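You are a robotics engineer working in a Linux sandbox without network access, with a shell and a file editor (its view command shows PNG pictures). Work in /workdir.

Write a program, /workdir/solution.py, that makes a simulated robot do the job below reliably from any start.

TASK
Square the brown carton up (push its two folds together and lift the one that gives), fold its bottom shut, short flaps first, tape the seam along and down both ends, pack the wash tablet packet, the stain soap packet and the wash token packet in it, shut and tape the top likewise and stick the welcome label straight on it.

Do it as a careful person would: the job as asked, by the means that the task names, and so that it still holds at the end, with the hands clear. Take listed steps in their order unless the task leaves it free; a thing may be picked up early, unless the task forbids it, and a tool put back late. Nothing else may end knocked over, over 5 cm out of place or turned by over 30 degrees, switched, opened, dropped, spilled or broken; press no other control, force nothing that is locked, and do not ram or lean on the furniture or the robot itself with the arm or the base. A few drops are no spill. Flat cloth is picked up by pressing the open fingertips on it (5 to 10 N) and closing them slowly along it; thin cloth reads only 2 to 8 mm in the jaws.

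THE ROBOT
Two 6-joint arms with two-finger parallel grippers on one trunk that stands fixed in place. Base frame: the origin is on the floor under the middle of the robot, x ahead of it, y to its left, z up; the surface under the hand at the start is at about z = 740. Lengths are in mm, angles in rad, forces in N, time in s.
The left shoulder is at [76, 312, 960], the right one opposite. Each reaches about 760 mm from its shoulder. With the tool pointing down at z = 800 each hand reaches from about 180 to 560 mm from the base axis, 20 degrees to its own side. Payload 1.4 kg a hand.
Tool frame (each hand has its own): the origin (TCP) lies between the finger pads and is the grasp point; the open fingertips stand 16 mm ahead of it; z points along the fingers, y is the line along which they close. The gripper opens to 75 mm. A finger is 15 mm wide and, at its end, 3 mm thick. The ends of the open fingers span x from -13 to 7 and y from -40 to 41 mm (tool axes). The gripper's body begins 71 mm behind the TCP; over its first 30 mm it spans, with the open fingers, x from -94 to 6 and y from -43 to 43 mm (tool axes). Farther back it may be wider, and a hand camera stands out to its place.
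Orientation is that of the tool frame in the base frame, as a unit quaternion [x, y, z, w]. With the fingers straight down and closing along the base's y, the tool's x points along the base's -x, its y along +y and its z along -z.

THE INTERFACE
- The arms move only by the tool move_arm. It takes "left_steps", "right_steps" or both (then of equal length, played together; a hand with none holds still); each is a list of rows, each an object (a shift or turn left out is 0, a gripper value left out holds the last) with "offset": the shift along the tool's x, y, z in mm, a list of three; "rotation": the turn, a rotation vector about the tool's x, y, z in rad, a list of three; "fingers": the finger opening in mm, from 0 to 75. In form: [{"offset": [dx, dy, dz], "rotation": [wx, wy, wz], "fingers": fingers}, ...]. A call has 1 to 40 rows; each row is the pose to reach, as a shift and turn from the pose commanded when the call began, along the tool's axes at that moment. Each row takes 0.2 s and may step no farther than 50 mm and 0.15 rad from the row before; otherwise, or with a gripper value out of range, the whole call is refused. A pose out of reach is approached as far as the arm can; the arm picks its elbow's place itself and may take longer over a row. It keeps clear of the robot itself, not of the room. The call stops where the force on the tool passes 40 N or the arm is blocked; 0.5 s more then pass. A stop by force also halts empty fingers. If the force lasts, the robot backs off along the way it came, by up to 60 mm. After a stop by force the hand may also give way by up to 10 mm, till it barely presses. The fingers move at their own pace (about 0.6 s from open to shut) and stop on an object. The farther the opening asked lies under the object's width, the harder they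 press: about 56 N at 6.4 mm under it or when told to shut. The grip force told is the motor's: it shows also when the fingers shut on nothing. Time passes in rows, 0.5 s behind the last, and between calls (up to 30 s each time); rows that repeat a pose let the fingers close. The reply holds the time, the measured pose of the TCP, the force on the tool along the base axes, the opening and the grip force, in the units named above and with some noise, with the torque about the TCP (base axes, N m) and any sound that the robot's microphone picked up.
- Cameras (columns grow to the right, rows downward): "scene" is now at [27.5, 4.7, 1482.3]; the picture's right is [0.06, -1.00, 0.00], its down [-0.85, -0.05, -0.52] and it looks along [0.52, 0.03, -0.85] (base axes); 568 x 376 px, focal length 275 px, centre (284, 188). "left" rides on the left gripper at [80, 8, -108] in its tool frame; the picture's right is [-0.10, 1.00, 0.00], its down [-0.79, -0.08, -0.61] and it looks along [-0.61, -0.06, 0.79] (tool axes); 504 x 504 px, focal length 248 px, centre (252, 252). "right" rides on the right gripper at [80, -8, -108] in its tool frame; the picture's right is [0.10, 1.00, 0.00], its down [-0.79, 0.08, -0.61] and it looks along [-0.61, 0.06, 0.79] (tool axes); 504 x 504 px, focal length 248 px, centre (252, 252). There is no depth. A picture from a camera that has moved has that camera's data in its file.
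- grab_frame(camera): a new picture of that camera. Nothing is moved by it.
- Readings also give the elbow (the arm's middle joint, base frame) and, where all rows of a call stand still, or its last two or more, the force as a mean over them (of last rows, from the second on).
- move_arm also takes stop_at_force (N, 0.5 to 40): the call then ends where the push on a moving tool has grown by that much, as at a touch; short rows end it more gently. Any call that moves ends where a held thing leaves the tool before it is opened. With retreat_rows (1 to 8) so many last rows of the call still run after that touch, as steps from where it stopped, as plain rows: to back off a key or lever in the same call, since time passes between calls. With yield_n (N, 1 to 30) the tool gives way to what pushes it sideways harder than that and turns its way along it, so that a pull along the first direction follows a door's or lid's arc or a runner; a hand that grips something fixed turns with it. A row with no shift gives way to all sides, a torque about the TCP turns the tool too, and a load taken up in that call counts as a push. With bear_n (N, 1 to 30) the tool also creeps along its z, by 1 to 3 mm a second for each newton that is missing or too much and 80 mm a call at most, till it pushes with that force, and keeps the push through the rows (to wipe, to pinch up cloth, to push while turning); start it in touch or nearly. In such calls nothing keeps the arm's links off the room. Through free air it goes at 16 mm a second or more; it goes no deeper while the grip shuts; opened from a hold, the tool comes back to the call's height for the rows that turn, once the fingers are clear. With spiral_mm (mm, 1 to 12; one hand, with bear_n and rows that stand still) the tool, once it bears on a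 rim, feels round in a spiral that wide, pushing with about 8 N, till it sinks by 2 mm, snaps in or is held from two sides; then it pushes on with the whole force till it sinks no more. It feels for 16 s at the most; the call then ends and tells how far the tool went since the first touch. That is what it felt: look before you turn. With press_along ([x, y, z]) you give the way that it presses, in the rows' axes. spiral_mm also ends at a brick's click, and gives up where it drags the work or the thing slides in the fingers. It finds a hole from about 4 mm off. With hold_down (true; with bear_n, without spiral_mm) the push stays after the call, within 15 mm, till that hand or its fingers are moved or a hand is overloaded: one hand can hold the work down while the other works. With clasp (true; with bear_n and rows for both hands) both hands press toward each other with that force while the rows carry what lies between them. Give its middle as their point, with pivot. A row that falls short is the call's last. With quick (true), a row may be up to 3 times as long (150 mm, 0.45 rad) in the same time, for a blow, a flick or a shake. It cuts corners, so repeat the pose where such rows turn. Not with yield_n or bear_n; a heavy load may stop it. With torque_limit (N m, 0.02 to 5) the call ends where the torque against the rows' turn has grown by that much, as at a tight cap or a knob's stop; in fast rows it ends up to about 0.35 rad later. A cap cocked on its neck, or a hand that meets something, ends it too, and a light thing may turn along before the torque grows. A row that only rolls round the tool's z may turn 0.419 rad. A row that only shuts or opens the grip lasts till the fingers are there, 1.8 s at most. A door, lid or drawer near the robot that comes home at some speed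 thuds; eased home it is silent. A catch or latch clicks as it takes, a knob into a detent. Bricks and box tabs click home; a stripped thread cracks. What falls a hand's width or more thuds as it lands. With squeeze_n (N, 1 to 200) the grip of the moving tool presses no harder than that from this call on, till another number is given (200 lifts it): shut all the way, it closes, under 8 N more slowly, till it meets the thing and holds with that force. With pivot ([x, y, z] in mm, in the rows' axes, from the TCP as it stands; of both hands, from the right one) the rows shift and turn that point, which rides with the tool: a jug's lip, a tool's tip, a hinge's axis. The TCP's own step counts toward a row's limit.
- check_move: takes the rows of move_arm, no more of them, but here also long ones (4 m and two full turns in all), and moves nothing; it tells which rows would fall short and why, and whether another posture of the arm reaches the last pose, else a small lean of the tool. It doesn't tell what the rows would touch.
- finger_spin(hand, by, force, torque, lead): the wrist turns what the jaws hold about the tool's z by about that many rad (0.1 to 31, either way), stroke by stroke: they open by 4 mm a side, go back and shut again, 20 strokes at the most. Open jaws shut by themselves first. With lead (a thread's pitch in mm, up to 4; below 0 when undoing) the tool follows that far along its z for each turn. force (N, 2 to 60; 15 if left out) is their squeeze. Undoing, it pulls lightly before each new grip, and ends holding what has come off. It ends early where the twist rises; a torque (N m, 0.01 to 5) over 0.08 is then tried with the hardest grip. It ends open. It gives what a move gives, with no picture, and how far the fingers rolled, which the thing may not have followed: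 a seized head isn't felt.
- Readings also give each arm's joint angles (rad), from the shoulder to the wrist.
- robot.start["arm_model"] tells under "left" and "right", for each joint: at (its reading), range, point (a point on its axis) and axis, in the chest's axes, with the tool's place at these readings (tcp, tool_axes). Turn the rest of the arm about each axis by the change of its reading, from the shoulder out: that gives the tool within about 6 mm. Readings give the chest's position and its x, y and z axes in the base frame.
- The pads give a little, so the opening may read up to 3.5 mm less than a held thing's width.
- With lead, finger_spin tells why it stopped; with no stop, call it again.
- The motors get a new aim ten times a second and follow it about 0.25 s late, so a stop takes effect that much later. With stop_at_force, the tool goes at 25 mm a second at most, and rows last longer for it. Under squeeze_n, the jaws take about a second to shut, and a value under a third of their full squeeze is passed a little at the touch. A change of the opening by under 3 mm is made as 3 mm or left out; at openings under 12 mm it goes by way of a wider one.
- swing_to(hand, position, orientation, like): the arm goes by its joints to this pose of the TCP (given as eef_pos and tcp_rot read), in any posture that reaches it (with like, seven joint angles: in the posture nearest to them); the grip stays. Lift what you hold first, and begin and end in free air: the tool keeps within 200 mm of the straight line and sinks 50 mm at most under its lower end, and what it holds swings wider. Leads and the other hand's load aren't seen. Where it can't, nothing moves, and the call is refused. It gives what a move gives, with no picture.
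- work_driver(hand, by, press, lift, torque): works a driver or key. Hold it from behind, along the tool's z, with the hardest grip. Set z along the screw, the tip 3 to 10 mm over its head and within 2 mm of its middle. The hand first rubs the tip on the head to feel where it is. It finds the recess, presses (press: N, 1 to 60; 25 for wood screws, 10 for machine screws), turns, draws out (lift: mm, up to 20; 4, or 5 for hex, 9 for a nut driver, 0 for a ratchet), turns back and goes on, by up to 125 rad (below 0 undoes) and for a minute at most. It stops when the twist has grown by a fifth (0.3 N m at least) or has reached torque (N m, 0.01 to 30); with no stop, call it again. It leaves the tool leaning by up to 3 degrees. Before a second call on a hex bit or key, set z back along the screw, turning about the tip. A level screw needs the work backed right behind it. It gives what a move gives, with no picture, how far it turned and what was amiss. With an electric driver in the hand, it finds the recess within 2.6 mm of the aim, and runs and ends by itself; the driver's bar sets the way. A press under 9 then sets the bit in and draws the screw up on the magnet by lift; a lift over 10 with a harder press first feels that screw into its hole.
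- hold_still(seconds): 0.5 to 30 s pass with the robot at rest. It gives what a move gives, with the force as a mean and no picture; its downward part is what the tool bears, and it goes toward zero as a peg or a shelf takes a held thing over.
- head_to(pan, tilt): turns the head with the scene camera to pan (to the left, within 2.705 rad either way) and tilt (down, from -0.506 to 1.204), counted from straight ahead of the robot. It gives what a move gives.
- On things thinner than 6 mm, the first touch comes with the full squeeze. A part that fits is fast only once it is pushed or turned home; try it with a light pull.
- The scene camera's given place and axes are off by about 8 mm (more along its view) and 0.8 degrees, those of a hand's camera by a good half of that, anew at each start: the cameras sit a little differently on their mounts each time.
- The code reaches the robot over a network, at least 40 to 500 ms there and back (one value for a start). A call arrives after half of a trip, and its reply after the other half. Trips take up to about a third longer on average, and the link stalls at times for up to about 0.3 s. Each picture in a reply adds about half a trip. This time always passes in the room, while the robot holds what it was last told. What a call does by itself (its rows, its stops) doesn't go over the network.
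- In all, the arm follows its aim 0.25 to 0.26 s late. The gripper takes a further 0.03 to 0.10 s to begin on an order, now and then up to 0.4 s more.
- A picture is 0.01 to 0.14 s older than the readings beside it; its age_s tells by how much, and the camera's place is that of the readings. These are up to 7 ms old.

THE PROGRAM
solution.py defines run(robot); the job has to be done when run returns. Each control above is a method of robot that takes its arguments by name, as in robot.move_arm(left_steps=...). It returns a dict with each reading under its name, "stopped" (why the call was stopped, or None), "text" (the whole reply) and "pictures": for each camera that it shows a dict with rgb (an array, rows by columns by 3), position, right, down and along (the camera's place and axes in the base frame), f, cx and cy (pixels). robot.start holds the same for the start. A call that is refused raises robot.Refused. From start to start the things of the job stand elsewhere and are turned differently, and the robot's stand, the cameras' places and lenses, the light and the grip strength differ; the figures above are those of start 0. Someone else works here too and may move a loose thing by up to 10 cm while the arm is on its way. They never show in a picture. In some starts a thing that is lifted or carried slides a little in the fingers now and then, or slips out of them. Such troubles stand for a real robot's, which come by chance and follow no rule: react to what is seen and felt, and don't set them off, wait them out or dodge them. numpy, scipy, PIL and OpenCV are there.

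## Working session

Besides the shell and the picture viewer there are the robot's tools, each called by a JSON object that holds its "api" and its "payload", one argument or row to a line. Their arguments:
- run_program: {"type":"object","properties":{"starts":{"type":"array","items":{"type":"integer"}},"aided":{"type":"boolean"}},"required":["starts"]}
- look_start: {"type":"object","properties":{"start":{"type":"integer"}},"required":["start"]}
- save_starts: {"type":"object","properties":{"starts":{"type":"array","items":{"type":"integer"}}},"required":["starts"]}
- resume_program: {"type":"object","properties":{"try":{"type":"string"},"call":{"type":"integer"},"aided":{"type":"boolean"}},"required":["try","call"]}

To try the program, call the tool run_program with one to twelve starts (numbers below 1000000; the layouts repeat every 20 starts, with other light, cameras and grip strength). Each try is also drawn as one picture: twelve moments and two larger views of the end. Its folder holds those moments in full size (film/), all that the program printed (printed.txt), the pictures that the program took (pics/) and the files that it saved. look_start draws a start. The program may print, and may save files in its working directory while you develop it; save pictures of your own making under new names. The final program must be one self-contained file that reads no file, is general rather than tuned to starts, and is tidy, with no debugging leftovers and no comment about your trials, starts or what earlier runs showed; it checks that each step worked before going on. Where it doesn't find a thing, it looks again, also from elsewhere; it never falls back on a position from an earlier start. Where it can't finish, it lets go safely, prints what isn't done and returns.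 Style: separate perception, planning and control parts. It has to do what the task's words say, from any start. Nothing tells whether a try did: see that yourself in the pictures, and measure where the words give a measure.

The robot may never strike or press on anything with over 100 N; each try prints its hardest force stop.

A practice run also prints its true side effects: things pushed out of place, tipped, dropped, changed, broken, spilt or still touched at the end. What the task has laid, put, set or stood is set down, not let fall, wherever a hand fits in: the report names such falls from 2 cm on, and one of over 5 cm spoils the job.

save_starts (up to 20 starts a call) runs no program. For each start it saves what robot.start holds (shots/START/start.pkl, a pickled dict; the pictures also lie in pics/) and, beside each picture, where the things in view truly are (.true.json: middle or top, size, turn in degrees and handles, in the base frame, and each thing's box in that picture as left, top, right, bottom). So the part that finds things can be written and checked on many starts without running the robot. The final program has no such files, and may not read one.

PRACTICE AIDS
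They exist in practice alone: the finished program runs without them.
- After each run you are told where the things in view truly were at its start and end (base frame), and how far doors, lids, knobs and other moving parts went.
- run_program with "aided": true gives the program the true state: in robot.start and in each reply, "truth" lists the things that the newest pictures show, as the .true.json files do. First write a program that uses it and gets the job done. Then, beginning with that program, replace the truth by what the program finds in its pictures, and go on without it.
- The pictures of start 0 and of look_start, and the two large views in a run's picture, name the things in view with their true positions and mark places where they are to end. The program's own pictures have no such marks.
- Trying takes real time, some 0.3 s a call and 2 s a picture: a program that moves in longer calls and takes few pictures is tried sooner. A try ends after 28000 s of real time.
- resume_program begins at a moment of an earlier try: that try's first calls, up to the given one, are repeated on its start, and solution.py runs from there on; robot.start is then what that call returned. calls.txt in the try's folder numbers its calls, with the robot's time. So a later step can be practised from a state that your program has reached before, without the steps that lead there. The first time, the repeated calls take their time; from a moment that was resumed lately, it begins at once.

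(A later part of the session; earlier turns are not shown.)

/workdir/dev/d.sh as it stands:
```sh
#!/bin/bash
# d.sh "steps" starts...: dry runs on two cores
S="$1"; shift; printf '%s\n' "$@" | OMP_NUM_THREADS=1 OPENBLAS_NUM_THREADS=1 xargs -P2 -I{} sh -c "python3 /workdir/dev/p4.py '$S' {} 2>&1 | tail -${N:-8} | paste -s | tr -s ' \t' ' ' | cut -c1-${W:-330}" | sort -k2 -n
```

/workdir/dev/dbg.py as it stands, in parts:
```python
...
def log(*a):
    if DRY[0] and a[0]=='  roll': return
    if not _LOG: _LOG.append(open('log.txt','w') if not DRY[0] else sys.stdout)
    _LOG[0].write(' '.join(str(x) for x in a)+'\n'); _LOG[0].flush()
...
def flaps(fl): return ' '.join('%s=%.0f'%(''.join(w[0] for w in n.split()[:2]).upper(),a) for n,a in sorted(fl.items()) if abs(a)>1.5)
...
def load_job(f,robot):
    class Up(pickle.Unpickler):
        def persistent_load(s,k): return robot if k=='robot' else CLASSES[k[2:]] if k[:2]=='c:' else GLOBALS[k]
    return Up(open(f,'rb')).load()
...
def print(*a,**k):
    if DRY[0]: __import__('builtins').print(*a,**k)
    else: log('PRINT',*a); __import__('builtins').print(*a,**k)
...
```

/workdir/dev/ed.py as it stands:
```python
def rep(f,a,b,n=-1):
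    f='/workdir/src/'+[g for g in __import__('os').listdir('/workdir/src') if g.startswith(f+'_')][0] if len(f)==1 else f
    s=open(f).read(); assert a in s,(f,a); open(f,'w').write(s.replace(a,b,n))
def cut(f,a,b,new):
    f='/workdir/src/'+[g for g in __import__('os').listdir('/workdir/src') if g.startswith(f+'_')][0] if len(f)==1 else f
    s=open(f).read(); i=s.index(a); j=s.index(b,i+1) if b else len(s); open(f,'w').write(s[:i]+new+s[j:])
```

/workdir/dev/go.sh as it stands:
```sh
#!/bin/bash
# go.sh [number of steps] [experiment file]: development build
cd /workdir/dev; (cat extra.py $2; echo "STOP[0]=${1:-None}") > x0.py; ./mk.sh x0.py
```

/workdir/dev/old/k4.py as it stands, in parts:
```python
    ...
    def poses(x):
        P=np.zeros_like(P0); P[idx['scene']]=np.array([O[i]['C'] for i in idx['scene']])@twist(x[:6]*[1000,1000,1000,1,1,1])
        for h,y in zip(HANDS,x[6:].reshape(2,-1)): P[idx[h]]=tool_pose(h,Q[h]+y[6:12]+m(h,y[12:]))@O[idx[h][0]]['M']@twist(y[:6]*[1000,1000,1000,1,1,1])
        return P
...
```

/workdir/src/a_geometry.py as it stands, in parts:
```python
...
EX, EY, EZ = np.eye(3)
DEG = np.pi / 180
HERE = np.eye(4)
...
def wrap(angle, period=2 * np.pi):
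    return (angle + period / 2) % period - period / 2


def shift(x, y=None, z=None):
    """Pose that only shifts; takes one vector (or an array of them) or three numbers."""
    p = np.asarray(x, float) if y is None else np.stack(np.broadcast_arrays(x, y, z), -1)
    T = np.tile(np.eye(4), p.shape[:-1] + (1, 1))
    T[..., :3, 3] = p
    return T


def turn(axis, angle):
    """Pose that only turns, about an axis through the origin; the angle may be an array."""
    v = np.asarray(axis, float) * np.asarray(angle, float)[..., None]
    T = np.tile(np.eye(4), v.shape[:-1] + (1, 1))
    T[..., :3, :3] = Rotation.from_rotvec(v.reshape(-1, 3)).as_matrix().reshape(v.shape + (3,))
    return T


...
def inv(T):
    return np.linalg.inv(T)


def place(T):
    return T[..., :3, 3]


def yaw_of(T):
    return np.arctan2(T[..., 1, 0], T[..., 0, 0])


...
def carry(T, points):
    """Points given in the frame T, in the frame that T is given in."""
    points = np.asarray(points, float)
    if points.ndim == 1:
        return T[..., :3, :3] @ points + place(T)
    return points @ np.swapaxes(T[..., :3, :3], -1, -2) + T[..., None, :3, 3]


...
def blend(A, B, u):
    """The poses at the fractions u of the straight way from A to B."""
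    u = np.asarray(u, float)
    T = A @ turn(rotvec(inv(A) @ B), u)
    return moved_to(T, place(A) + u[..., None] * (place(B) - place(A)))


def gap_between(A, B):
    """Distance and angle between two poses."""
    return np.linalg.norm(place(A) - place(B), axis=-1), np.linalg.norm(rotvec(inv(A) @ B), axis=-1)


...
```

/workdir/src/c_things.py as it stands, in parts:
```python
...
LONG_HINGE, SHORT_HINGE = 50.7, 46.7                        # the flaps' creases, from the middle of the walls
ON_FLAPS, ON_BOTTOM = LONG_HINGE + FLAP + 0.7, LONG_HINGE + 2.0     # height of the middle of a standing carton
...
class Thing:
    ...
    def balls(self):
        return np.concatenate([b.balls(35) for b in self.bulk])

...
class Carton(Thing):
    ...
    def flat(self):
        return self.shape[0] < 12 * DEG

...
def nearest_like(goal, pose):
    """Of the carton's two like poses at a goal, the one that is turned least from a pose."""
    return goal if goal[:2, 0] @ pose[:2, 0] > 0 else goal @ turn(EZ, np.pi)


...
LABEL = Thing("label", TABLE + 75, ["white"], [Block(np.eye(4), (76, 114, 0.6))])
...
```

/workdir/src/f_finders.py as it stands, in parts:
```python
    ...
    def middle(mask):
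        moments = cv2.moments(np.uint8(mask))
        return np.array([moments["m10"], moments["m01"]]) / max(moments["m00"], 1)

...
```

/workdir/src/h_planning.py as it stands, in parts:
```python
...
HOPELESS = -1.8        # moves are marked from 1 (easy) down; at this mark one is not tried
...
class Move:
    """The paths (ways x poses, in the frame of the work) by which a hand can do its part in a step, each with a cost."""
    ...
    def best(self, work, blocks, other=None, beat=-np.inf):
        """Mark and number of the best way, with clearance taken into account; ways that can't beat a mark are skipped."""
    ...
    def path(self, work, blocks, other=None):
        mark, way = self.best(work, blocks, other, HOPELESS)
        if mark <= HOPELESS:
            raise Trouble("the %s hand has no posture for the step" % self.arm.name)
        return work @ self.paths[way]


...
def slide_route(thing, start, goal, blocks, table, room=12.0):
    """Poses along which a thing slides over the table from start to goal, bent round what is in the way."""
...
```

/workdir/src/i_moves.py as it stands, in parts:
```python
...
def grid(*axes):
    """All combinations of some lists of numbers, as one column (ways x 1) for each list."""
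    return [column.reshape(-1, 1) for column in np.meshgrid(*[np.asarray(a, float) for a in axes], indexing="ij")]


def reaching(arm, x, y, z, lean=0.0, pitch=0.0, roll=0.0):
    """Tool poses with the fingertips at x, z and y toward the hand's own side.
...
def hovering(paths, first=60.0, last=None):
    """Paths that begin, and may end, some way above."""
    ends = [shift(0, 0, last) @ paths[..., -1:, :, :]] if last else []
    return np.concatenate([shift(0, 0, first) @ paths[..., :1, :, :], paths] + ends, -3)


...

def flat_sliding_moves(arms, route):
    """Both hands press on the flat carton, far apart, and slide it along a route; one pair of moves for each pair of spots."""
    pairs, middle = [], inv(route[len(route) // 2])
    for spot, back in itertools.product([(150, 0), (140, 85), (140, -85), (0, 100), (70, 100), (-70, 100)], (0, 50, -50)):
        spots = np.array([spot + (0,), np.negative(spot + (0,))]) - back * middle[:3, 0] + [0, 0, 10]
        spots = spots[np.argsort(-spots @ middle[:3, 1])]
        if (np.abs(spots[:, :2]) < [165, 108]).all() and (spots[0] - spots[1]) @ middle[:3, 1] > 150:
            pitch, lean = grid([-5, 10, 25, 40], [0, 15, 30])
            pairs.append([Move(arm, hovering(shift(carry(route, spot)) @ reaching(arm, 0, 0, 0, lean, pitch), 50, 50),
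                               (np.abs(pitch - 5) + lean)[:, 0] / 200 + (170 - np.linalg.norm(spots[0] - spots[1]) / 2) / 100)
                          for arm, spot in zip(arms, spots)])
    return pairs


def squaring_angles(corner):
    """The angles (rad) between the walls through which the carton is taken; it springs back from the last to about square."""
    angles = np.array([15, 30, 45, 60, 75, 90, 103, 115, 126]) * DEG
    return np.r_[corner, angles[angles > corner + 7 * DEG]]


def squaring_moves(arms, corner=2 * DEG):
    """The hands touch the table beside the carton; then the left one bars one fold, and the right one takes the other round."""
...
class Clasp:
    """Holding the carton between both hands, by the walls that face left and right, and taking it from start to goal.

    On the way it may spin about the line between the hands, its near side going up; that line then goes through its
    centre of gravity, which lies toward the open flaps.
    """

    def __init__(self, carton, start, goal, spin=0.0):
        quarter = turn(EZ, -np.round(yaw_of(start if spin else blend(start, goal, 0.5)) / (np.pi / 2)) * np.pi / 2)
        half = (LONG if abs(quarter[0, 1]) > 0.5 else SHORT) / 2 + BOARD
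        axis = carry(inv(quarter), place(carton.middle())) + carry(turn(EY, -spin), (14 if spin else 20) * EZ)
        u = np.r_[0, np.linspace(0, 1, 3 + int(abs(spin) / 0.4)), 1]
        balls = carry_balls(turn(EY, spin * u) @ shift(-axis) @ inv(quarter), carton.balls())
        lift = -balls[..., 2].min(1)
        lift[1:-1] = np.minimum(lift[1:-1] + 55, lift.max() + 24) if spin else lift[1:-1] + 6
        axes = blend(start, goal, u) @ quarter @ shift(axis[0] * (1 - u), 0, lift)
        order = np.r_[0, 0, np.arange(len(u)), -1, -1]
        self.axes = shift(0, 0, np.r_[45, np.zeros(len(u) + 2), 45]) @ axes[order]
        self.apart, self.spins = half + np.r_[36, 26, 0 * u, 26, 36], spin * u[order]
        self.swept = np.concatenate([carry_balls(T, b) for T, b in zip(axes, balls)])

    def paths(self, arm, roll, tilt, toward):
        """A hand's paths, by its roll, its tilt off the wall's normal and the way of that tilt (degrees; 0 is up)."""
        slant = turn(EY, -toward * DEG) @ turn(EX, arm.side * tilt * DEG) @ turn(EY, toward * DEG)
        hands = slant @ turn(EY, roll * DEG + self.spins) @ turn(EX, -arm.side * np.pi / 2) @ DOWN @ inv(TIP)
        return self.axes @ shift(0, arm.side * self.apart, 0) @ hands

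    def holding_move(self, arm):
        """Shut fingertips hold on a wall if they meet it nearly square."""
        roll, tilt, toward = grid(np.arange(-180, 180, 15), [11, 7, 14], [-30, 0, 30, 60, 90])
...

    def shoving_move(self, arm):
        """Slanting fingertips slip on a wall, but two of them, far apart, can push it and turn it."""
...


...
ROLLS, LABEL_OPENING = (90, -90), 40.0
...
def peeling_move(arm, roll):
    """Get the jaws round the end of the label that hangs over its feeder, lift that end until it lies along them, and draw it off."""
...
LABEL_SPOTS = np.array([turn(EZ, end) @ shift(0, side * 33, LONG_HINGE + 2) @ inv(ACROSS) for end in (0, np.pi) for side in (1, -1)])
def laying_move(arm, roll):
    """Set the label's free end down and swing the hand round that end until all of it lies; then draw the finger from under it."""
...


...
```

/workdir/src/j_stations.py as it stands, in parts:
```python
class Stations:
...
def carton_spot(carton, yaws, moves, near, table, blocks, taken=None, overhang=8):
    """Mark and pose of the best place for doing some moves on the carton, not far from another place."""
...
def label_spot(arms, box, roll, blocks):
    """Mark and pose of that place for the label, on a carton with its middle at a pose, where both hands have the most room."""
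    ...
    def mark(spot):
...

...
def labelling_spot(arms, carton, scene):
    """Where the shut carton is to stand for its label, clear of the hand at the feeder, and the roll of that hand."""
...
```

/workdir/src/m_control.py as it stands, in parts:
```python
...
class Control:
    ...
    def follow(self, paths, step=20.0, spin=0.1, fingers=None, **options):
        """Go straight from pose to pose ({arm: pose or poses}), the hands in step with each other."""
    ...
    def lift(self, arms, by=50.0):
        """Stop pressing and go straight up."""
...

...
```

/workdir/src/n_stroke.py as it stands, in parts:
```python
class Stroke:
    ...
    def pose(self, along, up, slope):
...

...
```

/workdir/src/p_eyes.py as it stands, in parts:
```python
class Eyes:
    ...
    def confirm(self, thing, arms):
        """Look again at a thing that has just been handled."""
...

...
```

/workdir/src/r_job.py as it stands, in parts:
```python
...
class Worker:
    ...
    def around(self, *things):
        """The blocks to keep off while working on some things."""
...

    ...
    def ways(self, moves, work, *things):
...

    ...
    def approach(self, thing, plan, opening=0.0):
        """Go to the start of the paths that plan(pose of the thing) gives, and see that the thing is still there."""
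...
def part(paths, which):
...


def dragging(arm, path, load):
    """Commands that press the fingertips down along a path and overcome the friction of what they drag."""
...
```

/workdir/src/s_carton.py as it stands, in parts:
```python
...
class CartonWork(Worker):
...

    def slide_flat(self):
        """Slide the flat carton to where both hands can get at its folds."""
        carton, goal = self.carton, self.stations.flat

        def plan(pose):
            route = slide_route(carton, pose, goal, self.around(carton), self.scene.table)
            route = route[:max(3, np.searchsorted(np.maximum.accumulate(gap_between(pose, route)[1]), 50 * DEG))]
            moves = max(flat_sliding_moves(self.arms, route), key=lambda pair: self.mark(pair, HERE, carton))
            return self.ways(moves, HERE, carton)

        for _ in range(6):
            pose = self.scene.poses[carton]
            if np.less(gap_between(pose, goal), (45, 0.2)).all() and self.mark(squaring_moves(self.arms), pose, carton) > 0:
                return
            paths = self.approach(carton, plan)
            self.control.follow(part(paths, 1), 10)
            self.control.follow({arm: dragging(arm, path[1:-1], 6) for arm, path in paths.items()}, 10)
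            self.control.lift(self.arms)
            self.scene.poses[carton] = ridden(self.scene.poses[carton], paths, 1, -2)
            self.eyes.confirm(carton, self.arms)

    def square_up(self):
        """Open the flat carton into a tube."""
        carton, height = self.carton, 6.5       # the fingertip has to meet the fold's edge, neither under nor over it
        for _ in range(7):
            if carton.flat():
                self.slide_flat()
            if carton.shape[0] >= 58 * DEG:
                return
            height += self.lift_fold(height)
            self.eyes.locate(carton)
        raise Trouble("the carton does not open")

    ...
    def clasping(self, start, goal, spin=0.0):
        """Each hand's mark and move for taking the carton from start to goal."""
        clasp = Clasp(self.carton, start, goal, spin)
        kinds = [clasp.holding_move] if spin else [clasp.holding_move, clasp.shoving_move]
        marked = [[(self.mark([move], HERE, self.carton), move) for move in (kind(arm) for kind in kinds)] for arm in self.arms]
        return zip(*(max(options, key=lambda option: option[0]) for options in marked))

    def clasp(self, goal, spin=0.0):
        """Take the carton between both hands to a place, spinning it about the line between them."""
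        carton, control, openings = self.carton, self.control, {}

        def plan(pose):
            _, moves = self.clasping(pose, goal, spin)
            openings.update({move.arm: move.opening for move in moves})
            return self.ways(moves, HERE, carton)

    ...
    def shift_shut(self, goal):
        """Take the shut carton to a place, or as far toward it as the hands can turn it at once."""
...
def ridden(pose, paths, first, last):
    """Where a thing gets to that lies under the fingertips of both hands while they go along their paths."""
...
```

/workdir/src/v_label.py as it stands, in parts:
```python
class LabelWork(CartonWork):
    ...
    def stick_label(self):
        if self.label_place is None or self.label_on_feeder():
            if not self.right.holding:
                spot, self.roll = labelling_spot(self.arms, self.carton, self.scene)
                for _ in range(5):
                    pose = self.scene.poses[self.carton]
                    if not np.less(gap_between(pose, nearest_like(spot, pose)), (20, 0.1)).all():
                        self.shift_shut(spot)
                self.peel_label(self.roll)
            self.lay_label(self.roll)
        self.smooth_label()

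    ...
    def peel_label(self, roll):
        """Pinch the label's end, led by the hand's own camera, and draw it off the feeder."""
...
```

```bash
cd /workdir/dev; cat > t_l41.py <<'E'
from base import *
import time
for ck in ['ck_13-put_728.pkl','ck_shift_shut_745.pkl']:
    job=load_job('/workdir/runs/109_start41/'+ck,None)[0]
    c=job.carton; pose=job.scene.poses[c]
    t=time.time(); spot,roll=labelling_spot(job.arms,c,job.scene); print(time.time()-t)
    print(place(pose).round(),yaw_of(pose)/DEG,'->',place(spot).round(),yaw_of(spot)/DEG,roll, yaw_of(nearest_like(spot,pose))/DEG)
    stages = blend(pose, nearest_like(spot, pose), np.array([1, 0.7, 0.5, 0.3,0.15,0.0]))
    t=time.time()
    for s in stages: print('  ',place(s).round(),round(yaw_of(s)/DEG),np.round(next(job.clasping(pose,s)),2))
    print(time.time()-t)
    for r in ROLLS: print('lay here',r,label_spot(job.arms,pose@c.middle(),r,job.around(c))[0])
    print({k.name:(place(v).round(),round(yaw_of(v)/DEG)) for k,v in job.scene.poses.items()})
E
python3 t_l41.py
```

```text
2.054945230484009
[399.  91. 740.] 159.1178647760919 -> [398.  90. 740.] -75.0 90 105.0
   [398.  90. 740.] 105 [-inf -inf]
   [398.  90. 740.] 121 [ 0.  -0.9]
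   [399.  90. 740.] 132 [ 0.1 -inf]
   [399.  90. 740.] 143 [ 0.1 -inf]
   [399.  91. 740.] 151 [ 0.2 -0. ]
   [399.  91. 740.] 159 [0.2 0.7]
0.10304975509643555
lay here 90 -inf
lay here -90 -14.587266462599716
{'leaflet': (array([571.,  38., 740.]), -5), 'label': (array([ 458., -348.,  815.]), -85), 'carton': (array([399.,  91., 740.]), 159), 'tape gun': (array([ 429., -525.,  769.]), -6)}
1.623333215713501
[397.  92. 740.] 136.3540473698346 -> [398.  90. 740.] -75.0 90 105.0
   [398.  90. 740.] 105 [-inf  0.1]
   [398.  91. 740.] 114 [-inf  0.1]
   [397.  91. 740.] 121 [-inf  0.1]
   [397.  91. 740.] 127 [-inf  0.1]
   [397.  92. 740.] 132 [-inf  0.1]
   [397.  92. 740.] 136 [ 0.1 -inf]
0.10261869430541992
lay here 90 -inf
lay here -90 -inf
{'leaflet': (array([571.,  38., 740.]), -5), 'label': (array([ 458., -348.,  815.]), -85), 'carton': (array([397.,  92., 740.]), 136), 'tape gun': (array([ 429., -525.,  769.]), -6)}
```

```bash
cd /workdir/dev; python3 - <<'E'
from ed import *
rep('i','''    def __init__(self, carton, start, goal, spin=0.0):
        quarter = turn(EZ, -np.round(yaw_of(start if spin else blend(start, goal, 0.5)) / (np.pi / 2)) * np.pi / 2)
''','''    def __init__(self, carton, start, goal, spin=0.0, bias=0.0):
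        quarter = turn(EZ, -np.round((yaw_of(start if spin else blend(start, goal, 0.5)) + bias) / (np.pi / 2)) * np.pi / 2)
''')
rep('i','''    centre of gravity, which lies toward the open flaps.
''','''    centre of gravity, which lies toward the open flaps. A bias (rad) settles which walls are taken if it stands askew.
''')
rep('s','''        clasp = Clasp(self.carton, start, goal, spin)
        kinds = [clasp.holding_move] if spin else [clasp.holding_move, clasp.shoving_move]
        marked = [[(self.mark([move], HERE, self.carton), move) for move in (kind(arm) for kind in kinds)] for arm in self.arms]
        return zip(*(max(options, key=lambda option: option[0]) for options in marked))
''','''        def best(clasp, arm):
            moves = [clasp.holding_move(arm)] + ([] if spin else [clasp.shoving_move(arm)])
            return max(((self.mark([move], HERE, self.carton), move) for move in moves), key=lambda option: option[0])

        clasps = [Clasp(self.carton, start, goal, spin, bias) for bias in ([0.0] if spin else [-0.3, 0.3])]
        return zip(*max(([best(clasp, arm) for arm in self.arms] for clasp in clasps), key=lambda pair: min(pair[0][0], pair[1][0])))
''')
E
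python3 t_l41.py; ls -d ../runs/*/ck_13-put* | sed 's/.*runs.//' | paste -s
```

```text
2.186253786087036
[399.  91. 740.] 159.1178647760919 -> [398.  90. 740.] -75.0 90 105.0
   [398.  90. 740.] 105 [-inf -inf]
   [398.  90. 740.] 121 [ 0.  -0.9]
   [399.  90. 740.] 132 [-inf -inf]
   [399.  90. 740.] 143 [-inf -inf]
   [399.  91. 740.] 151 [ 0.2 -0. ]
   [399.  91. 740.] 159 [0.2 0.7]
0.1850271224975586
lay here 90 -inf
lay here -90 -14.587266462599716
{'leaflet': (array([571.,  38., 740.]), -5), 'label': (array([ 458., -348.,  815.]), -85), 'carton': (array([399.,  91., 740.]), 159), 'tape gun': (array([ 429., -525.,  769.]), -6)}
1.6477446556091309
[397.  92. 740.] 136.3540473698346 -> [398.  90. 740.] -75.0 90 105.0
   [398.  90. 740.] 105 [-inf  0.1]
   [398.  91. 740.] 114 [-inf  0.1]
   [397.  91. 740.] 121 [-inf  0.1]
   [397.  91. 740.] 127 [-inf  0.1]
   [397.  92. 740.] 132 [-inf  0.1]
   [397.  92. 740.] 136 [-inf  0.1]
0.18494820594787598
lay here 90 -inf
lay here -90 -inf
{'leaflet': (array([571.,  38., 740.]), -5), 'label': (array([ 458., -348.,  815.]), -85), 'carton': (array([397.,  92., 740.]), 136), 'tape gun': (array([ 429., -525.,  769.]), -6)}
097_start17/ck_13-put_828.pkl	098_start22/ck_13-put_875.pkl	099_start18/ck_13-put_671.pkl	099_start19/ck_13-put_826.pkl	099_start20/ck_13-put_755.pkl	099_start21/ck_13-put_704.pkl	105_start23/ck_13-put_801.pkl	105_start24/ck_13-put_776.pkl	105_start39/ck_13-put_703.pkl	105_start42/ck_13-put_811.pkl	106_start25/ck_13-put_851.pkl	106_start26/ck_13-put_757.pkl	106_start27/ck_13-put_717.pkl	106_start28/ck_13-put_751.pkl	106_start29/ck_13-put_720.pkl	106_start30/ck_13-put_806.pkl	107_start31/ck_13-put_761.pkl	107_start32/ck_13-put_905.pkl	107_start33/ck_13-put_722.pkl	107_start34/ck_13-put_889.pkl	107_start35/ck_13-put_788.pkl	107_start36/ck_13-put_745.pkl	107_start45/ck_13-put_766.pkl	108_start31/ck_13-put_743.pkl	108_start34/ck_13-put_724.pkl	108_start36/ck_13-put_718.pkl	108_start45/ck_13-put_773.pkl	109_start37/ck_13-put_856.pkl	109_start38/ck_13-put_697.pkl	109_start40/ck_13-put_756.pkl	109_start41/ck_13-put_728.pkl	109_start43/ck_13-put_703.pkl
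```

```bash
cd /workdir/dev; cat > t_lall.py <<'E'
from base import *
seen=set()
for f in sorted(glob.glob('/workdir/runs/1*/ck_13-put*')+glob.glob('/workdir/runs/099*/ck_13-put*'))[::-1]:
    st=int(f.split('start')[1].split('/')[0])
    if st%20 in seen: continue
    seen.add(st%20)
    job=load_job(f,None)[0]; carton=job.carton; scene=job.scene; arms=job.arms; pose=scene.poses[carton]
    arm, label, blocks = arms[1], scene.poses[LABEL], scene.blocks([carton, "table"]); out=[]
    for roll in ROLLS:
        peeling, laying = peeling_move(arm, roll), laying_move(arm, roll)
        mark, way = peeling.best(label, scene.blocks([LABEL, carton, "table"]), None, HOPELESS)
        if mark<=HOPELESS: continue
        anywhere = Move(arm, carton.middle() @ LABEL_SPOTS[:, None, None] @ laying.paths, laying.cost, 12, room=laying.room)
        for yaw in (0, 15, 30, 45, 60, -75, -90, -105):
            ease, spot = carton_spot(carton, [yaw], [anywhere], scene.poses[carton], scene.table, blocks, peeling.balls(label @ peeling.paths[way]))
            if ease<=HOPELESS: continue
            room = min(label_spot(arms, box, roll, blocks)[0] for box in spot @ turn(EZ, np.array([-0.1, 0.1])) @ carton.middle())
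            S=blend(pose,nearest_like(spot,pose),np.linspace(0,1,5))
            ch=min(min(next(job.clasping(a,b))) for a,b in zip(S[:-1],S[1:]))
            out.append((round(min(mark, ease) + min(room + 0.2, 0),1),roll,yaw,int(spot[0,3]),int(spot[1,3]),round(max(ch,-9),1)))
    print(st,'from',place(pose)[:2].round(),round(wrap(yaw_of(pose),np.pi)/DEG),' '.join(str(o).replace('np.float64','').replace(' ','') for o in sorted(out)[::-1][:4]),flush=True)
E
time python3 t_lall.py
```

```text
43 from [401.  94.] -20 ((0.6),-90,45,398,90,-9) ((0.6),-90,30,398,90,(0.2)) ((0.6),-90,15,398,90,(0.1)) ((0.5),90,60,398,90,-9)
41 from [399.  91.] -21 ((0.7),90,30,398,60,(0.2)) ((0.7),90,-75,398,90,-9) ((0.6),90,45,398,90,-9) ((0.6),90,-90,398,90,-9)
40 from [443.  94.] -20 ((0.8),-90,15,446,90,(0.2)) ((0.7),90,30,446,90,(0.2)) ((0.7),90,-75,434,90,(-0.5)) ((0.7),-90,30,446,90,(0.2))
38 from [440.  98.] -21 ((0.8),-90,15,434,105,(0.2)) ((0.7),90,30,434,105,(0.2)) ((0.7),90,-75,434,90,(-0.1)) ((0.7),-90,30,434,105,(0.2))
37 from [449.  78.] -24 ((0.8),-90,15,446,75,(0.2)) ((0.7),90,30,446,75,(0.1)) ((0.7),90,-75,422,75,(-0.3)) ((0.7),-90,30,446,75,(0.1))
45 from [412.  80.] -20 ((0.6),90,45,410,75,-9) ((0.6),90,30,410,75,(0.2)) ((0.6),90,-75,410,75,(-0.2)) ((0.6),90,-90,410,75,(-0.2))
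36 from [395.  96.] -19 ((0.6),-90,45,398,90,-9) ((0.6),-90,30,398,90,(0.2)) ((0.6),-90,15,398,90,(0.2)) ((0.5),90,60,398,90,-9)
34 from [397.  92.] -19 ((0.9),-90,0,398,90,(0.2)) ((0.8),-90,15,398,90,(0.2)) ((0.7),90,30,410,90,(0.2)) ((0.7),90,-75,398,90,(-3.7))
31 from [432.  90.] -20 ((0.2),90,60,434,90,-9) ((0.2),90,45,434,90,-9) ((0.2),90,30,434,90,(0.2)) ((0.2),90,15,470,-45,(0.2))
35 from [414.  96.] -16 ((0.8),-90,15,410,90,(0.2)) ((0.7),90,30,410,90,(0.2)) ((0.7),90,15,482,0,(0.2)) ((0.7),-90,30,410,90,(0.2))
33 from [398.  79.] -19 ((0.8),-90,15,398,75,(0.2)) ((0.7),90,30,410,75,(0.2)) ((0.7),90,-75,398,75,-9) ((0.7),-90,30,398,75,(0.2))
32 from [372. 158.] -7 ((0.9),-90,15,374,165,(0.2)) ((0.9),-90,0,374,150,(0.2)) ((0.8),-90,30,374,165,(0.2)) ((0.7),90,45,374,165,(-4.3))
30 from [424. 130.] -14 ((0.8),-90,15,422,135,(0.2)) ((0.7),90,30,434,105,(0.2)) ((0.7),-90,30,434,135,(0.2)) ((0.6),90,60,422,135,(-0.0))
29 from [396.  66.] -21 ((0.8),-90,15,398,60,(0.2)) ((0.7),90,30,398,60,(0.2)) ((0.7),90,-75,398,60,-9) ((0.7),-90,30,398,60,(0.2))
28 from [421. 123.] -14 ((0.8),-90,15,434,120,(0.2)) ((0.7),90,30,434,120,(0.2)) ((0.7),-90,30,434,120,(0.2)) ((0.6),90,60,422,120,(-0.2))
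27 from [394.  86.] -20 ((0.8),-90,15,398,90,(0.2)) ((0.7),90,30,410,75,(0.2)) ((0.7),90,-75,398,90,-9) ((0.7),-90,30,398,90,(0.2))
26 from [396. 124.] -15 ((0.8),-90,15,398,120,(0.2)) ((0.7),-90,30,398,120,(0.2)) ((0.6),-90,60,398,120,-9) ((0.6),-90,45,398,120,-9)
42 from [393.  34.] -32 ((0.7),90,-75,398,30,-9) ((0.7),90,-90,398,30,-9) ((0.7),-90,15,398,30,-9) ((0.7),-90,0,398,30,-9)
39 from [405.  67.] -22 ((0.8),-90,15,410,60,(-0.5)) ((0.8),-90,0,410,60,(0.2)) ((0.7),-90,30,410,75,(-0.6)) ((0.6),-90,45,410,75,-9)
24 from [393.  56.] -27 ((0.8),-90,0,398,60,(0.0)) ((0.7),-90,30,398,60,(0.0)) ((0.7),-90,15,398,60,(0.0)) ((0.6),90,45,398,60,-9)
real	3m29.190s
user	3m27.415s
sys	0m0.166s
```

```bash
cd /workdir/dev; sed -n 1,160p ../src/c_things.py; cat ../src/m_control.py
```

```text
# ======================================================================================================================
# Models: the things of the job
# ======================================================================================================================

TABLE = 740.0
LONG, SHORT, BOARD, FLAP = 220.0, 150.0, 3.0, 75.0          # the carton's walls and flaps
LONG_HINGE, SHORT_HINGE = 50.7, 46.7                        # the flaps' creases, from the middle of the walls
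ON_FLAPS, ON_BOTTOM = LONG_HINGE + FLAP + 0.7, LONG_HINGE + 2.0     # height of the middle of a standing carton
FLOOR = BOARD / 2 - SHORT_HINGE                             # its inside floor, from that middle


def carton_blocks(pose, corner=np.pi / 2, upper=0, lower=0):
    """Walls and flaps of the carton, whose frame has x along the seam and z along the tube.

    `corner` is the angle between its walls; `upper` and `lower` tell how far the flaps are folded in, going round
    from the long one at +y to the short one at +x.
    """
    c, s = SHORT / 2 * np.cos(corner), SHORT / 2 * np.sin(corner)
    folds = np.array([[-LONG / 2 - c, s, 0], [LONG / 2 - c, s, 0], [LONG / 2 + c, -s, 0], [-LONG / 2 + c, -s, 0]])
    blocks = []
    for i in range(4):
        a, b = folds[i], folds[(i + 1) % 4]
        length, hinge = np.linalg.norm(b - a), (LONG_HINGE, SHORT_HINGE)[i % 2]
        wall = pose @ frame((a + b) / 2, EZ, b - a) @ shift(0, BOARD / 2, 0)
        blocks.append(Block(wall, (length, BOARD, 2 * hinge), "wall"))
        for up, angles, end in ((1, upper, "upper"), (-1, lower, "lower")):
            flap = wall @ shift(0, 0, up * hinge) @ turn(EX, up * np.resize(angles, 4)[i]) @ shift(0, 0, up * (FLAP / 2 + 0.7))
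            blocks.append(Block(flap, (length - 6, BOARD, FLAP), end + " flap"))
    return blocks


ROBOT_BLOCKS = [Block(shift(0, 0, 725), (310, 870, 250), "trunk"), Block(shift(-55, 0, 1150), (100, 90, 700), "neck"),
                Block(shift(55, 300, 925), (100, 100, 160), "shoulder"), Block(shift(55, -300, 925), (100, 100, 160), "shoulder")]
TABLE_BLOCK = Block(shift(700, 0, TABLE - 50), (1100, 2000, 100), "table")


class Thing:
    """A thing that rests on the table: its visible blocks, their colours and the height of its frame."""
    doubt = ()          # how uncertain the numbers of its shape are, if it has any
    red_parts = 0       # so many of its first parts may look like the table
    weight = width = 0.0

    def __init__(self, name, level, colours, parts, bulk=None, period=np.pi):
        self.name, self.level, self.colours, self.period = name, level, colours, period
        self.parts, self.bulk = parts, bulk or parts        # parts are fitted to pictures; bulk is kept clear of
        self.size = 2 * parts[0].half

    def outline(self, pose, change=()):
        return [b.carried(pose) for b in self.parts]

    def blocks(self, pose):
        return [b.carried(pose) for b in self.bulk]

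    def balls(self):
        return np.concatenate([b.balls(35) for b in self.bulk])

    def hull(self):
        """Balls that stand for it while it is carried."""
        return self.balls()

    def reshape(self, change):
        """Take over a change of shape that a fit has found."""


class Carton(Thing):
    """The carton. Its frame lies on the table under its middle, with x along the long walls."""
    name, level, colours, period = "carton", TABLE, ["card", "tape"], np.pi

    def __init__(self, stance="lying", corner=2, upper=0):
        self.stance = stance                                        # "lying", "on flaps", "on end" or "on bottom"
        self.shape = np.r_[corner, np.resize(upper, 4)] * DEG       # angle between the walls, folds of the upper flaps
        self.doubt = np.full(5, 1e-3)

    def expect(self, corner=None, long=None, short=None):
        """Note what angles a step should have left, each as (degrees, give or take)."""
        for where, told in (([0], corner), ([1, 3], long), ([2, 4], short)):
            if told:
                self.shape[where], self.doubt[where] = told[0] * DEG, told[1] * DEG

    def middle(self, corner=None):
        """Its own frame (x along the seam, z along the tube) from the frame on the table."""
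        if self.stance == "lying":
            return shift(0, 0, BOARD + SHORT / 2 * np.sin(self.shape[0] if corner is None else corner)) @ turn(EX, -np.pi / 2)
        if self.stance == "on end":
            return shift(FLAP / 2, 0, LONG / 2 + BOARD) @ turn(EY, np.pi / 2)
        return shift(0, 0, ON_FLAPS if self.stance == "on flaps" else ON_BOTTOM)

    def outline(self, pose, change=()):
        shape = self.shape + (change if len(change) else 0)
        return carton_blocks(pose @ self.middle(shape[0]), shape[0], shape[1:], np.pi / 2 * (self.stance == "on bottom"))

    def reshape(self, change):
        self.shape, self.doubt = self.shape + change, np.minimum(self.doubt, 3 * DEG)

    def flat(self):
        return self.shape[0] < 12 * DEG

    blocks = outline
    parts = bulk = property(lambda self: self.outline(np.eye(4)))


def nearest_like(goal, pose):
    """Of the carton's two like poses at a goal, the one that is turned least from a pose."""
    return goal if goal[:2, 0] @ pose[:2, 0] > 0 else goal @ turn(EZ, np.pi)


def facing_ahead(pose):
    """Of the carton's two like poses, the one whose x points away from the robot."""
    return pose if pose[0, 0] > 0 else pose @ turn(EZ, np.pi)


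def facing_right(pose):
    """Of the carton's two like poses, the one whose x points to the right."""
    return pose if pose[1, 0] < 0 else pose @ turn(EZ, np.pi)


class Packet(Thing):
    weight, squeeze = 1.0, 14.0

    def __init__(self, name, colour, size):
        super().__init__(name, TABLE + size[2] / 2, [colour], [Block(np.eye(4), size)])
        self.width, self.opening = size[1], min(OPEN, size[1] + 22)

    def rolled(self):
        """The same packet lying on its next long side."""
        return Packet(self.name, self.colours[0], self.size[[0, 2, 1]])


TABLETS, SOAP, TOKENS = PACKETS = [Packet("wash tablet packet", "blue", (88, 54, 36)), Packet("stain soap packet", "green", (84, 50, 30)),
                                   Packet("wash token packet", "yellow", (62, 34, 30))]
LEAFLET = Thing("leaflet", TABLE, ["white"], [Block(turn(EY, 29.5 * DEG) @ shift(2, 0, 152), (4, 420, 304))], period=2 * np.pi)
LEAFLET.bulk = [Block(turn(EY, 29.5 * DEG) @ shift(30, 0, 152), (60, 420, 304))]

# The label's frame has y along its length, toward the back of the feeder over whose front it hangs.
LABEL = Thing("label", TABLE + 75, ["white"], [Block(np.eye(4), (76, 114, 0.6))])
LABEL.bulk = LABEL.parts + [Block(shift(0, 26, -38), (120, 118, 75))]
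FEEDER = Thing("label feeder", LABEL.level, [], LABEL.parts + [Block(shift(0, 30, -38), (118, 108, 73))])
PEELED = Thing("peeled label", TABLE + ON_BOTTOM + LONG_HINGE + 2, ["white"], LABEL.parts)


class Gun(Thing):
    """The tape gun. Its frame lies at the middle of its outline: x toward the head, y toward the side of the roll."""
    weight, squeeze, width, opening, red_parts = 4.7, 200.0, 22.0, 60.0, 2
    handle_top = [(x, -16, 15) for x in range(-140, -45, 8)]

    def __init__(self):
        handle, roll = Block(shift(-92, -16, 0), (120, self.width, 30)), shift(35, 10, 0)
        rim = [Block(roll @ turn(EZ, k * np.pi / 10) @ shift(46.5, 0, 0), (15, 16.4, 48)) for k in range(20)]
        super().__init__("tape gun", TABLE + 29, ["tape", "red"], [handle, Block(roll, (68, 68, 44))] + rim,
                         [handle, Block(roll, (100, 100, 56)), Block(shift(110, -32, 0), (78, 60, 58))], 2 * np.pi)

    def hull(self):
        return np.array([(x, -18, 0, 17) for x in (-140, -110, -80)]
                        + [(35 + 28 * np.cos(a), 10 + 28 * np.sin(a), 0, 30) for a in np.arange(8) * np.pi / 4]
                        + [(x, y, z, 14) for x, y in ((135, -48), (112, -24), (85, -40), (85, -5)) for z in (-15, 15)])


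GUN, ROLLER, ROLLER_RADIUS = Gun(), np.array([135, -48, 0.0]), 12.0


# ======================================================================================================================
# Control
# ======================================================================================================================


def in_rows(paths, step, spin):
    """Cut paths of equal length into rows no longer than a step and a spin."""
    gaps = [gap_between(path[:-1], path[1:]) for path in paths.values()]
    time = np.r_[0, np.cumsum(np.max([np.maximum(d / step, a / spin) for d, a in gaps], 0) + 1e-6)]
    long = np.flatnonzero(np.diff(time) > 1)
    corners = np.unique(np.r_[0, long, long + 1, len(time) - 1])
    ticks = np.concatenate([np.linspace(time[a], time[b], int(np.ceil(time[b] - time[a])) + 1)[1:]
                            for a, b in zip(corners, corners[1:])])
    at = np.interp(ticks, time, np.arange(len(time)))
    leg = np.minimum(at.astype(int), len(time) - 2)
    return {arm: blend(path[leg], path[leg + 1], at - leg) for arm, path in paths.items()}


class Control:
    """Moves the two arms and takes pictures. Poses are true ones; the robot is told them in its own terms."""

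    def __init__(self, robot, scene):
        self.robot, self.scene = robot, scene
        self.left, self.right = self.arms = Arm("left"), Arm("right")
        self.left.other, self.right.other = self.right, self.left
        self.nominal = {arm: Arm(arm.name) for arm in self.arms}    # the arms as the robot believes them to be
        self.scene_camera = None                                    # its true pose, once that is known
        self.unsure = set(self.arms)                                # arms whose command is known only roughly
        self.halted, self.sounds = None, []
        self.note(robot.start)
        self.told = {arm: self.read_joints(arm) for arm in self.arms}       # the postures last commanded
        for arm, nominal in self.nominal.items():
            arm.camera = nominal.camera = inv(nominal.pose(self.told[arm])) @ told_pose(robot.start["pictures"][arm.name])

    def note(self, reply):
        self.reply = reply
        self.sounds += [str(value) for key, value in reply.items() if "heard" in key or "sound" in key]
        for arm in self.arms:
            arm.q, arm.width = self.read_joints(arm), reply[arm.name + "_width"]

    def read_joints(self, arm):
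        T = shift(self.reply[arm.name + "_eef_pos"])
        T[:3, :3] = Rotation.from_quat(self.reply[arm.name + "_tcp_rot"]).as_matrix()
        return self.nominal[arm].joints(T)

    def meant(self, arm):
        """The posture that the last command should give in free air."""
        return self.told[arm] - arm.sag(self.told[arm])

    def aim(self, arm):
        return arm.pose(self.meant(arm))

    def view(self, arm=None):
        """A new picture of a hand's camera, or of the scene camera."""
        name = arm.name if arm else "scene"
        picture = self.robot.grab_frame(camera=name)["pictures"][name]
        pose = told_pose(picture) if self.scene_camera is None else self.scene_camera
        if arm:
            arm.q = self.nominal[arm].joints(told_pose(picture) @ inv(self.nominal[arm].camera))
            pose = arm.pose() @ arm.camera
        return View(picture, pose, np.concatenate([a.hiding() for a in self.arms]))

    def play(self, rows, fingers=None, **options):
        """Send rows of poses ({arm: poses}, of equal length). Returns how many were done before any halt.

        `fingers` gives for an arm an opening, or a first and a last one.
        """
        postures = {arm: arm.joints(poses) for arm, poses in rows.items()}
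        postures = {arm: within_limits(q + arm.sag(q)) for arm, q in postures.items()}
        count = len(next(iter(rows.values())))
        for first in range(0, count, 40):
            steps = {}
            for arm, q in postures.items():
                relative = inv(self.nominal[arm].pose(self.told[arm])) @ self.nominal[arm].pose(q[first:first + 40])
                steps[arm.name + "_steps"] = [dict(offset=p.tolist(), rotation=w.tolist())
                                              for p, w in zip(place(relative), rotvec(relative))]
                if fingers and arm in fingers:
                    ramp = np.linspace(*np.broadcast_to(fingers[arm], 2), count + 1)[1 + first:]
                    for row, opening in zip(steps[arm.name + "_steps"], ramp):
                        row["fingers"] = float(min(opening, OPEN))
            strain = {arm: self.told[arm] - arm.q for arm in rows}
            try:
                self.note(self.robot.move_arm(**steps, **options))
            except self.robot.Refused as refusal:
                raise Trouble("a move was refused: %s" % refusal) from None
            self.halted = self.reply["stopped"] or next(("%s: %s" % item for item in self.reply.items() if "out of reach" in item[0]), None)
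            if self.reply["stopped"]:
                self.told.update({arm: arm.q for arm in rows})
            elif self.halted:
                self.told.update({arm: arm.q + strain[arm] for arm in rows})
                self.unsure |= set(rows)
            if self.halted:
                return first + int(re.findall(r"row (\d+)", self.halted + " row 1")[0]) - 1
            self.told.update({arm: q[first:first + 40][-1] for arm, q in postures.items()})
        return count

    def follow(self, paths, step=20.0, spin=0.1, fingers=None, **options):
        """Go straight from pose to pose ({arm: pose or poses}), the hands in step with each other."""
        for _ in range(8):
            rows = in_rows({arm: np.r_[self.aim(arm)[None], np.reshape(path, (-1, 4, 4))] for arm, path in paths.items()}, step, spin)
            done = self.play(rows, fingers, **options)
            if not self.halted or "stop_at_force" in options:
                return
            if "left the tool" not in self.halted or any(arm.holding for arm in paths):
                break
            paths = {arm: poses[done:] for arm, poses in rows.items()}      # empty fingers that brush card can seem to lose it
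            fingers = fingers and {arm: np.ravel(opening)[-1] for arm, opening in fingers.items()}
        raise Trouble("a move ended early: " + self.halted)

    def grip(self, arms, opening, **options):
        """Open or shut the jaws, and again if the robot halts them on the way."""
        for _ in range(3):
            self.play({arm: self.aim(arm)[None] for arm in arms}, dict.fromkeys(arms, opening), **options)
            if "left the tool" not in (self.halted or ""):
                break

    def lift(self, arms, by=50.0):
        """Stop pressing and go straight up."""
        self.follow({arm: shift(0, 0, np.array([6, by])) @ arm.pose() for arm in arms}, 12)

    def ease_off(self, arm, fingers=None):
        """Stop pressing and draw a hand back a little, as far as that can be done."""
        back = shift(0, 0, 20) @ arm.pose() @ shift(0, 0, -25)
        self.play(in_rows({arm: np.array([self.aim(arm), arm.pose()])}, 10, 0.1), fingers)
        self.play(in_rows({arm: np.array([self.aim(arm), back])}, 10, 0.1))

    def restate(self, arm):
        """Tell a hand in free air its pose outright, if a call that fell short has left its command in doubt."""
        if arm in self.unsure:
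            q = within_limits(self.told[arm], 0.05)
            self.told[arm], T = q, self.nominal[arm].pose(q)
            with contextlib.suppress(self.robot.Refused):
                self.note(self.robot.swing_to(hand=arm.name, position=place(T).tolist(), like=np.insert(q, 2, 0).tolist(),
                                              orientation=Rotation.from_matrix(T[:3, :3]).as_quat().tolist()))
                self.unsure.discard(arm)

    def travel(self, arm, goal, opening=None, without=(), step=40.0):
        """Bring a hand to a pose through free air, round whatever is in the way."""
        q = arm.joints(goal)
        if joint_margin(q) < -0.02:
            raise Trouble("a place is out of the %s hand's reach" % arm.name)
        hand = arm.hand_balls() if opening is None else np.r_[arm.hand_balls(max(opening, arm.width)), finger_balls(min(opening, arm.width))]
        for room in (22, 35, 50):
            self.restate(arm)
            way = route(arm, arm.q, q, hand, self.scene.blocks(without), arm.other.hiding(), room)
            postures = [np.linspace(a, b, int(np.abs(b - a).max() / 0.05) + 2)[1:] for a, b in zip(way, way[1:])]
            try:
                return self.follow({arm: arm.pose(np.concatenate(postures))}, step, 0.13 * step / 40, None if opening is None else {arm: opening})
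            except Trouble:
                if room == 50 or "out of reach" not in (self.halted or ""):
                    raise

    def corrected(self, arm, goal, gain=1.0):
        """The command that should bring a hand to a pose under the load that it bears now."""
        return arm.pose(within_limits(self.meant(arm) + gain * (arm.joints(goal) - arm.q)))

    def settle(self, goals, within=1.5):
        """Take up the sag and friction of the joints, so that the hands reach the given poses."""
        for _ in range(3):
            if all(np.linalg.norm(place(T @ TIP) - arm.tip()) < within for arm, T in goals.items()):
                break
            self.follow({arm: self.corrected(arm, T) for arm, T in goals.items()})


class Contact:
    """Leads a tool point from pose to pose while it bears on something, and learns what the stiffness model misses."""

    def __init__(self, arm, point=place(TIP)):
        self.arm, self.point = arm, point
        self.trim, self.goal, self.normal = np.zeros(6), None, None

    def at(self):
        return carry(self.arm.pose(), self.point)

    def command(self, goal, force=np.zeros(3)):
        arm, q = self.arm, self.arm.joints(goal)
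        self.goal, self.normal = goal, unit(force + 1e-9) * np.any(force)
        return arm.pose(q + arm.strain(q, force, self.point) + self.trim)

    def learn(self, gain=0.6):
        """Trim the next commands by what the last one has missed, except in the direction of the force."""
        along = self.normal * ((self.at() - carry(self.goal, self.point)) @ self.normal)
        self.trim = np.clip(self.trim + gain * (self.arm.joints(shift(along) @ self.goal) - self.arm.q), -0.12, 0.12)
```

```bash
cd /workdir/dev; python3 - <<'E'
from ed import *
rep('i','''    def __init__(self, carton, start, goal, spin=0.0, bias=0.0):
        quarter = turn(EZ, -np.round((yaw_of(start if spin else blend(start, goal, 0.5)) + bias) / (np.pi / 2)) * np.pi / 2)
''','''    def __init__(self, carton, start, goal, spin=0.0):
        quarter = turn(EZ, -np.round(yaw_of(start if spin else blend(start, goal, 0.5)) / (np.pi / 2)) * np.pi / 2)
''')
rep('i',''' A bias (rad) settles which walls are taken if it stands askew.''','')
cut('s','        def best(clasp, arm):','    def clasp(self, goal','''        clasp = Clasp(self.carton, start, goal, spin)
        kinds = [clasp.holding_move] if spin else [clasp.holding_move, clasp.shoving_move]
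        marked = [[(self.mark([move], HERE, self.carton), move) for move in (kind(arm) for kind in kinds)] for arm in self.arms]
        return zip(*(max(options, key=lambda option: option[0]) for options in marked))

''')
cut('i','def flat_sliding_moves','def squaring_angles','''def sliding_moves(arms, carton, route):
    """Both hands press on the flat or shut carton, far apart, and slide it along a route; one pair of moves for each pair of spots."""
    if carton.flat():
        places, rim, height = [(150, 0), (140, 85), (140, -85), (0, 100), (70, 100), (-70, 100)], (165, 108), 10
    else:
        places, rim, height = [(90, 55), (90, -55), (45, 58), (-45, 58)], (100, 65), ON_BOTTOM + LONG_HINGE + 2
    pairs, middle = [], inv(route[len(route) // 2])
    for spot, back in itertools.product(places, (0, 50, -50)):
        spots = np.array([spot + (0,), np.negative(spot + (0,))]) - back * middle[:3, 0] + height * EZ
        spots = spots[np.argsort(-spots @ middle[:3, 1])]
        if (np.abs(spots[:, :2]) < rim).all() and (spots[0] - spots[1]) @ middle[:3, 1] > 1.4 * rim[1]:
            pitch, lean = grid([-5, 10, 25, 40], [0, 15, 30] if carton.flat() else [15, 30])
            pairs.append([Move(arm, hovering(shift(carry(route, spot)) @ reaching(arm, 0, 0, 0, lean, pitch), 50, 50),
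                               (np.abs(pitch - 5) + lean)[:, 0] / 200 + (170 - np.linalg.norm(spots[0] - spots[1]) / 2) / 100)
                          for arm, spot in zip(arms, spots)])
    return pairs


''')
cut('s','    def slide_flat','    def square_up','''    def slide(self, goal, load):
        """Press on the flat or shut carton with both hands and slide it to a place, or some of the way."""
        carton = self.carton

        def plan(pose):
            route = slide_route(carton, pose, goal, self.around(carton), self.scene.table)
            route = route[:max(3, np.searchsorted(np.maximum.accumulate(gap_between(pose, route)[1]), 50 * DEG))]
            moves = max(sliding_moves(self.arms, carton, route), key=lambda pair: self.mark(pair, HERE, carton))
            return self.ways(moves, HERE, carton)

        paths = self.approach(carton, plan)
        self.control.follow(part(paths, 1), 10)
        self.control.follow({arm: dragging(arm, path[1:-1], load) for arm, path in paths.items()}, 10)
        self.control.lift(self.arms)
        self.scene.poses[carton] = ridden(self.scene.poses[carton], paths, 1, -2)
        self.eyes.confirm(carton, self.arms)

    def slide_flat(self):
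        """Slide the flat carton to where both hands can get at its folds."""
        carton, goal = self.carton, self.stations.flat
        for _ in range(6):
            pose = self.scene.poses[carton]
            if np.less(gap_between(pose, goal), (45, 0.2)).all() and self.mark(squaring_moves(self.arms), pose, carton) > 0:
                return
            self.slide(goal, 6)

''')
rep('v','''                for _ in range(5):
                    pose = self.scene.poses[self.carton]
                    if not np.less(gap_between(pose, nearest_like(spot, pose)), (20, 0.1)).all():
                        self.shift_shut(spot)
                self.peel_label(self.roll)
''','''                for _ in range(5):
                    pose = self.scene.poses[self.carton]
                    if not np.less(gap_between(pose, nearest_like(spot, pose)), (20, 0.1)).all():
                        self.slide(nearest_like(spot, pose), 9)
                self.peel_label(self.roll)
''')
E
grep -n "slide_flat\|shift_shut" dbg.py | head; ./go.sh; N=3 W=300 ./d.sh 20 8 10 2>&1 | tail
```

```text
157:for n in 'slide_flat true_up fold_short_flaps fold_long_flap fetch_gun turn_by_flap shift_shut peel_label'.split(): _stepped(n,1)
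== 8 [500 380 152] [339 360 92] [400 440 145] gun [ 502 -384 -4] [ 470 -475 -124] calls 433
== 10 [540 320 81] [440 380 103] [360 320 60] gun [ 501 -535 -4] [ 470 -550 41] calls 449
```

```bash
cd /workdir/dev; cat > t_sq.py <<'E'
import glob,re,sys
for d in sorted(glob.glob('/workdir/runs/*_start*')):
    n=int(d.split('/')[-1][:3])
    if n<int(sys.argv[1]): continue
    try: log=open(d+'/log.txt').read()
    except: continue
    P=log.split('STEP lift_fold')[1:]
    out=[]
    for p in P:
        p=re.split(r'\nSTEP |\nCK ',p)[0]
        W=[int(x) for x in re.findall(r'box \[.*? W(\d+)',p)]
        R=re.findall(r'#(\d+) t\d+ r \[([^\]]*)\]',p)
        z=[int(r[1].split()[2]) for r in R]
        see=re.search(r'SEE #\d+ carton [\d.]+ \[[^\]]*\] \[([^\]]*)\] err \[([^\]]*)\]',p)
        out.append('maxW%d end%d z%s c%s'%(max(W,default=-1),W[-1] if W else -1,z[2:3]+z[8:13],see.group(1).split()[0] if see else '?'))
    if P: print(d.split('/')[-1],' | '.join(out))
E
python3 t_sq.py 97 | cut -c1-220
```

```text
098_start19 maxW135 end79 z[737, 744, 745, 745, 748, 757] c2
098_start21 maxW133 end74 z[737, 745, 745, 745, 748, 757] c2
098_start22 maxW135 end78 z[739, 747, 748, 748, 750, 759] c2
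099_start18 maxW135 end74 z[738, 746, 747, 746, 748, 757] c2
099_start19 maxW135 end72 z[737, 744, 745, 745, 748, 757] c2
099_start20 maxW135 end72 z[738, 746, 748, 747, 749, 759] c2
099_start21 maxW130 end74 z[738, 746, 746, 745, 749, 757] c2
105_start23 maxW2 end2 z[741, 748, 748, 747, 753, 764] c2 | maxW2 end2 z[742, 755, 759, 756, 751, 751] c3 | maxW135 end79 z[740, 749, 750, 751, 752, 761] c2
105_start24 maxW134 end74 z[738, 746, 746, 746, 750, 757] c2
105_start39 maxW135 end79 z[737, 747, 747, 747, 748, 757] c2
105_start42 maxW135 end78 z[738, 746, 748, 747, 749, 758] c2
106_start25 maxW2 end2 z[738, 745, 747, 747, 763, 770] c2 | maxW2 end2 z[737, 740, 741, 742, 742, 752] c2 | maxW135 end78 z[738, 742, 743, 743, 747, 754] c2
106_start26 maxW135 end80 z[740, 751, 750, 748, 750, 759] c2
106_start27 maxW135 end78 z[738, 746, 746, 746, 749, 758] c2
106_start28 maxW127 end69 z[739, 748, 748, 748, 749, 757] c2
106_start29 maxW2 end2 z[741, 754, 758, 755, 751, 749] c2 | maxW135 end77 z[742, 749, 750, 750, 751, 759] c2
106_start30 maxW2 end2 z[739, 749, 749, 747, 750, 772] c2 | maxW135 end78 z[738, 746, 747, 747, 748, 758] c2
107_start31 maxW135 end78 z[738, 746, 747, 747, 748, 757] c2
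107_start32 maxW2 end2 z[741, 749, 750, 748, 751, 778] c2 | maxW2 end2 z[742, 745, 746, 746, 747] c3 | maxW125 end70 z[741, 746, 746, 747, 750, 759] c2
107_start33 maxW132 end70 z[736, 745, 746, 746, 747, 756] c2
107_start34 maxW128 end67 z[737, 748, 746, 745, 747, 754] c2
107_start35 maxW135 end78 z[738, 746, 747, 746, 749, 758] c2
107_start36 maxW135 end79 z[737, 744, 745, 747, 747, 754] c2
107_start37 maxW2 end2 z[741, 749, 750, 751, 751, 772] c2 | maxW2 end2 z[741, 748, 749, 749, 751, 776] c2 | maxW2 end2 z[741, 747, 749, 748, 749, 771] c2 | maxW135 end78 z[740, 746, 747, 746, 747, 755] c2
107_start45 maxW2 end2 z[739, 748, 748, 748, 758, 773] c2 | maxW135 end78 z[739, 744, 744, 745, 747, 757] c2
108_start31 maxW135 end79 z[737, 745, 746, 746, 748, 757] c2
108_start34 maxW132 end74 z[738, 747, 746, 746, 749, 758] c2
108_start36 maxW135 end78 z[738, 747, 747, 748, 747, 755] c2
108_start45 maxW2 end2 z[740, 750, 750, 748, 751, 775] c2 | maxW135 end78 z[739, 747, 748, 748, 751, 759] c2
109_start37 maxW2 end2 z[740, 749, 749, 749, 751, 772] c2 | maxW135 end78 z[741, 747, 746, 746, 749, 757] c2
109_start38 maxW135 end73 z[740, 749, 750, 750, 750, 760] c2
109_start40 maxW135 end78 z[738, 747, 747, 747, 751, 758] c2
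109_start41 maxW135 end78 z[737, 746, 747, 745, 749, 756] c2
109_start43 maxW128 end70 z[741, 750, 750, 750, 753, 758] c2
109_start45 maxW2 end2 z[739, 748, 749, 748, 749, 771] c2 | maxW2 end2 z[739, 745, 746, 746, 747] c2 | maxW14 end2 z[738, 746, 747, 747, 749, 757] c2
```

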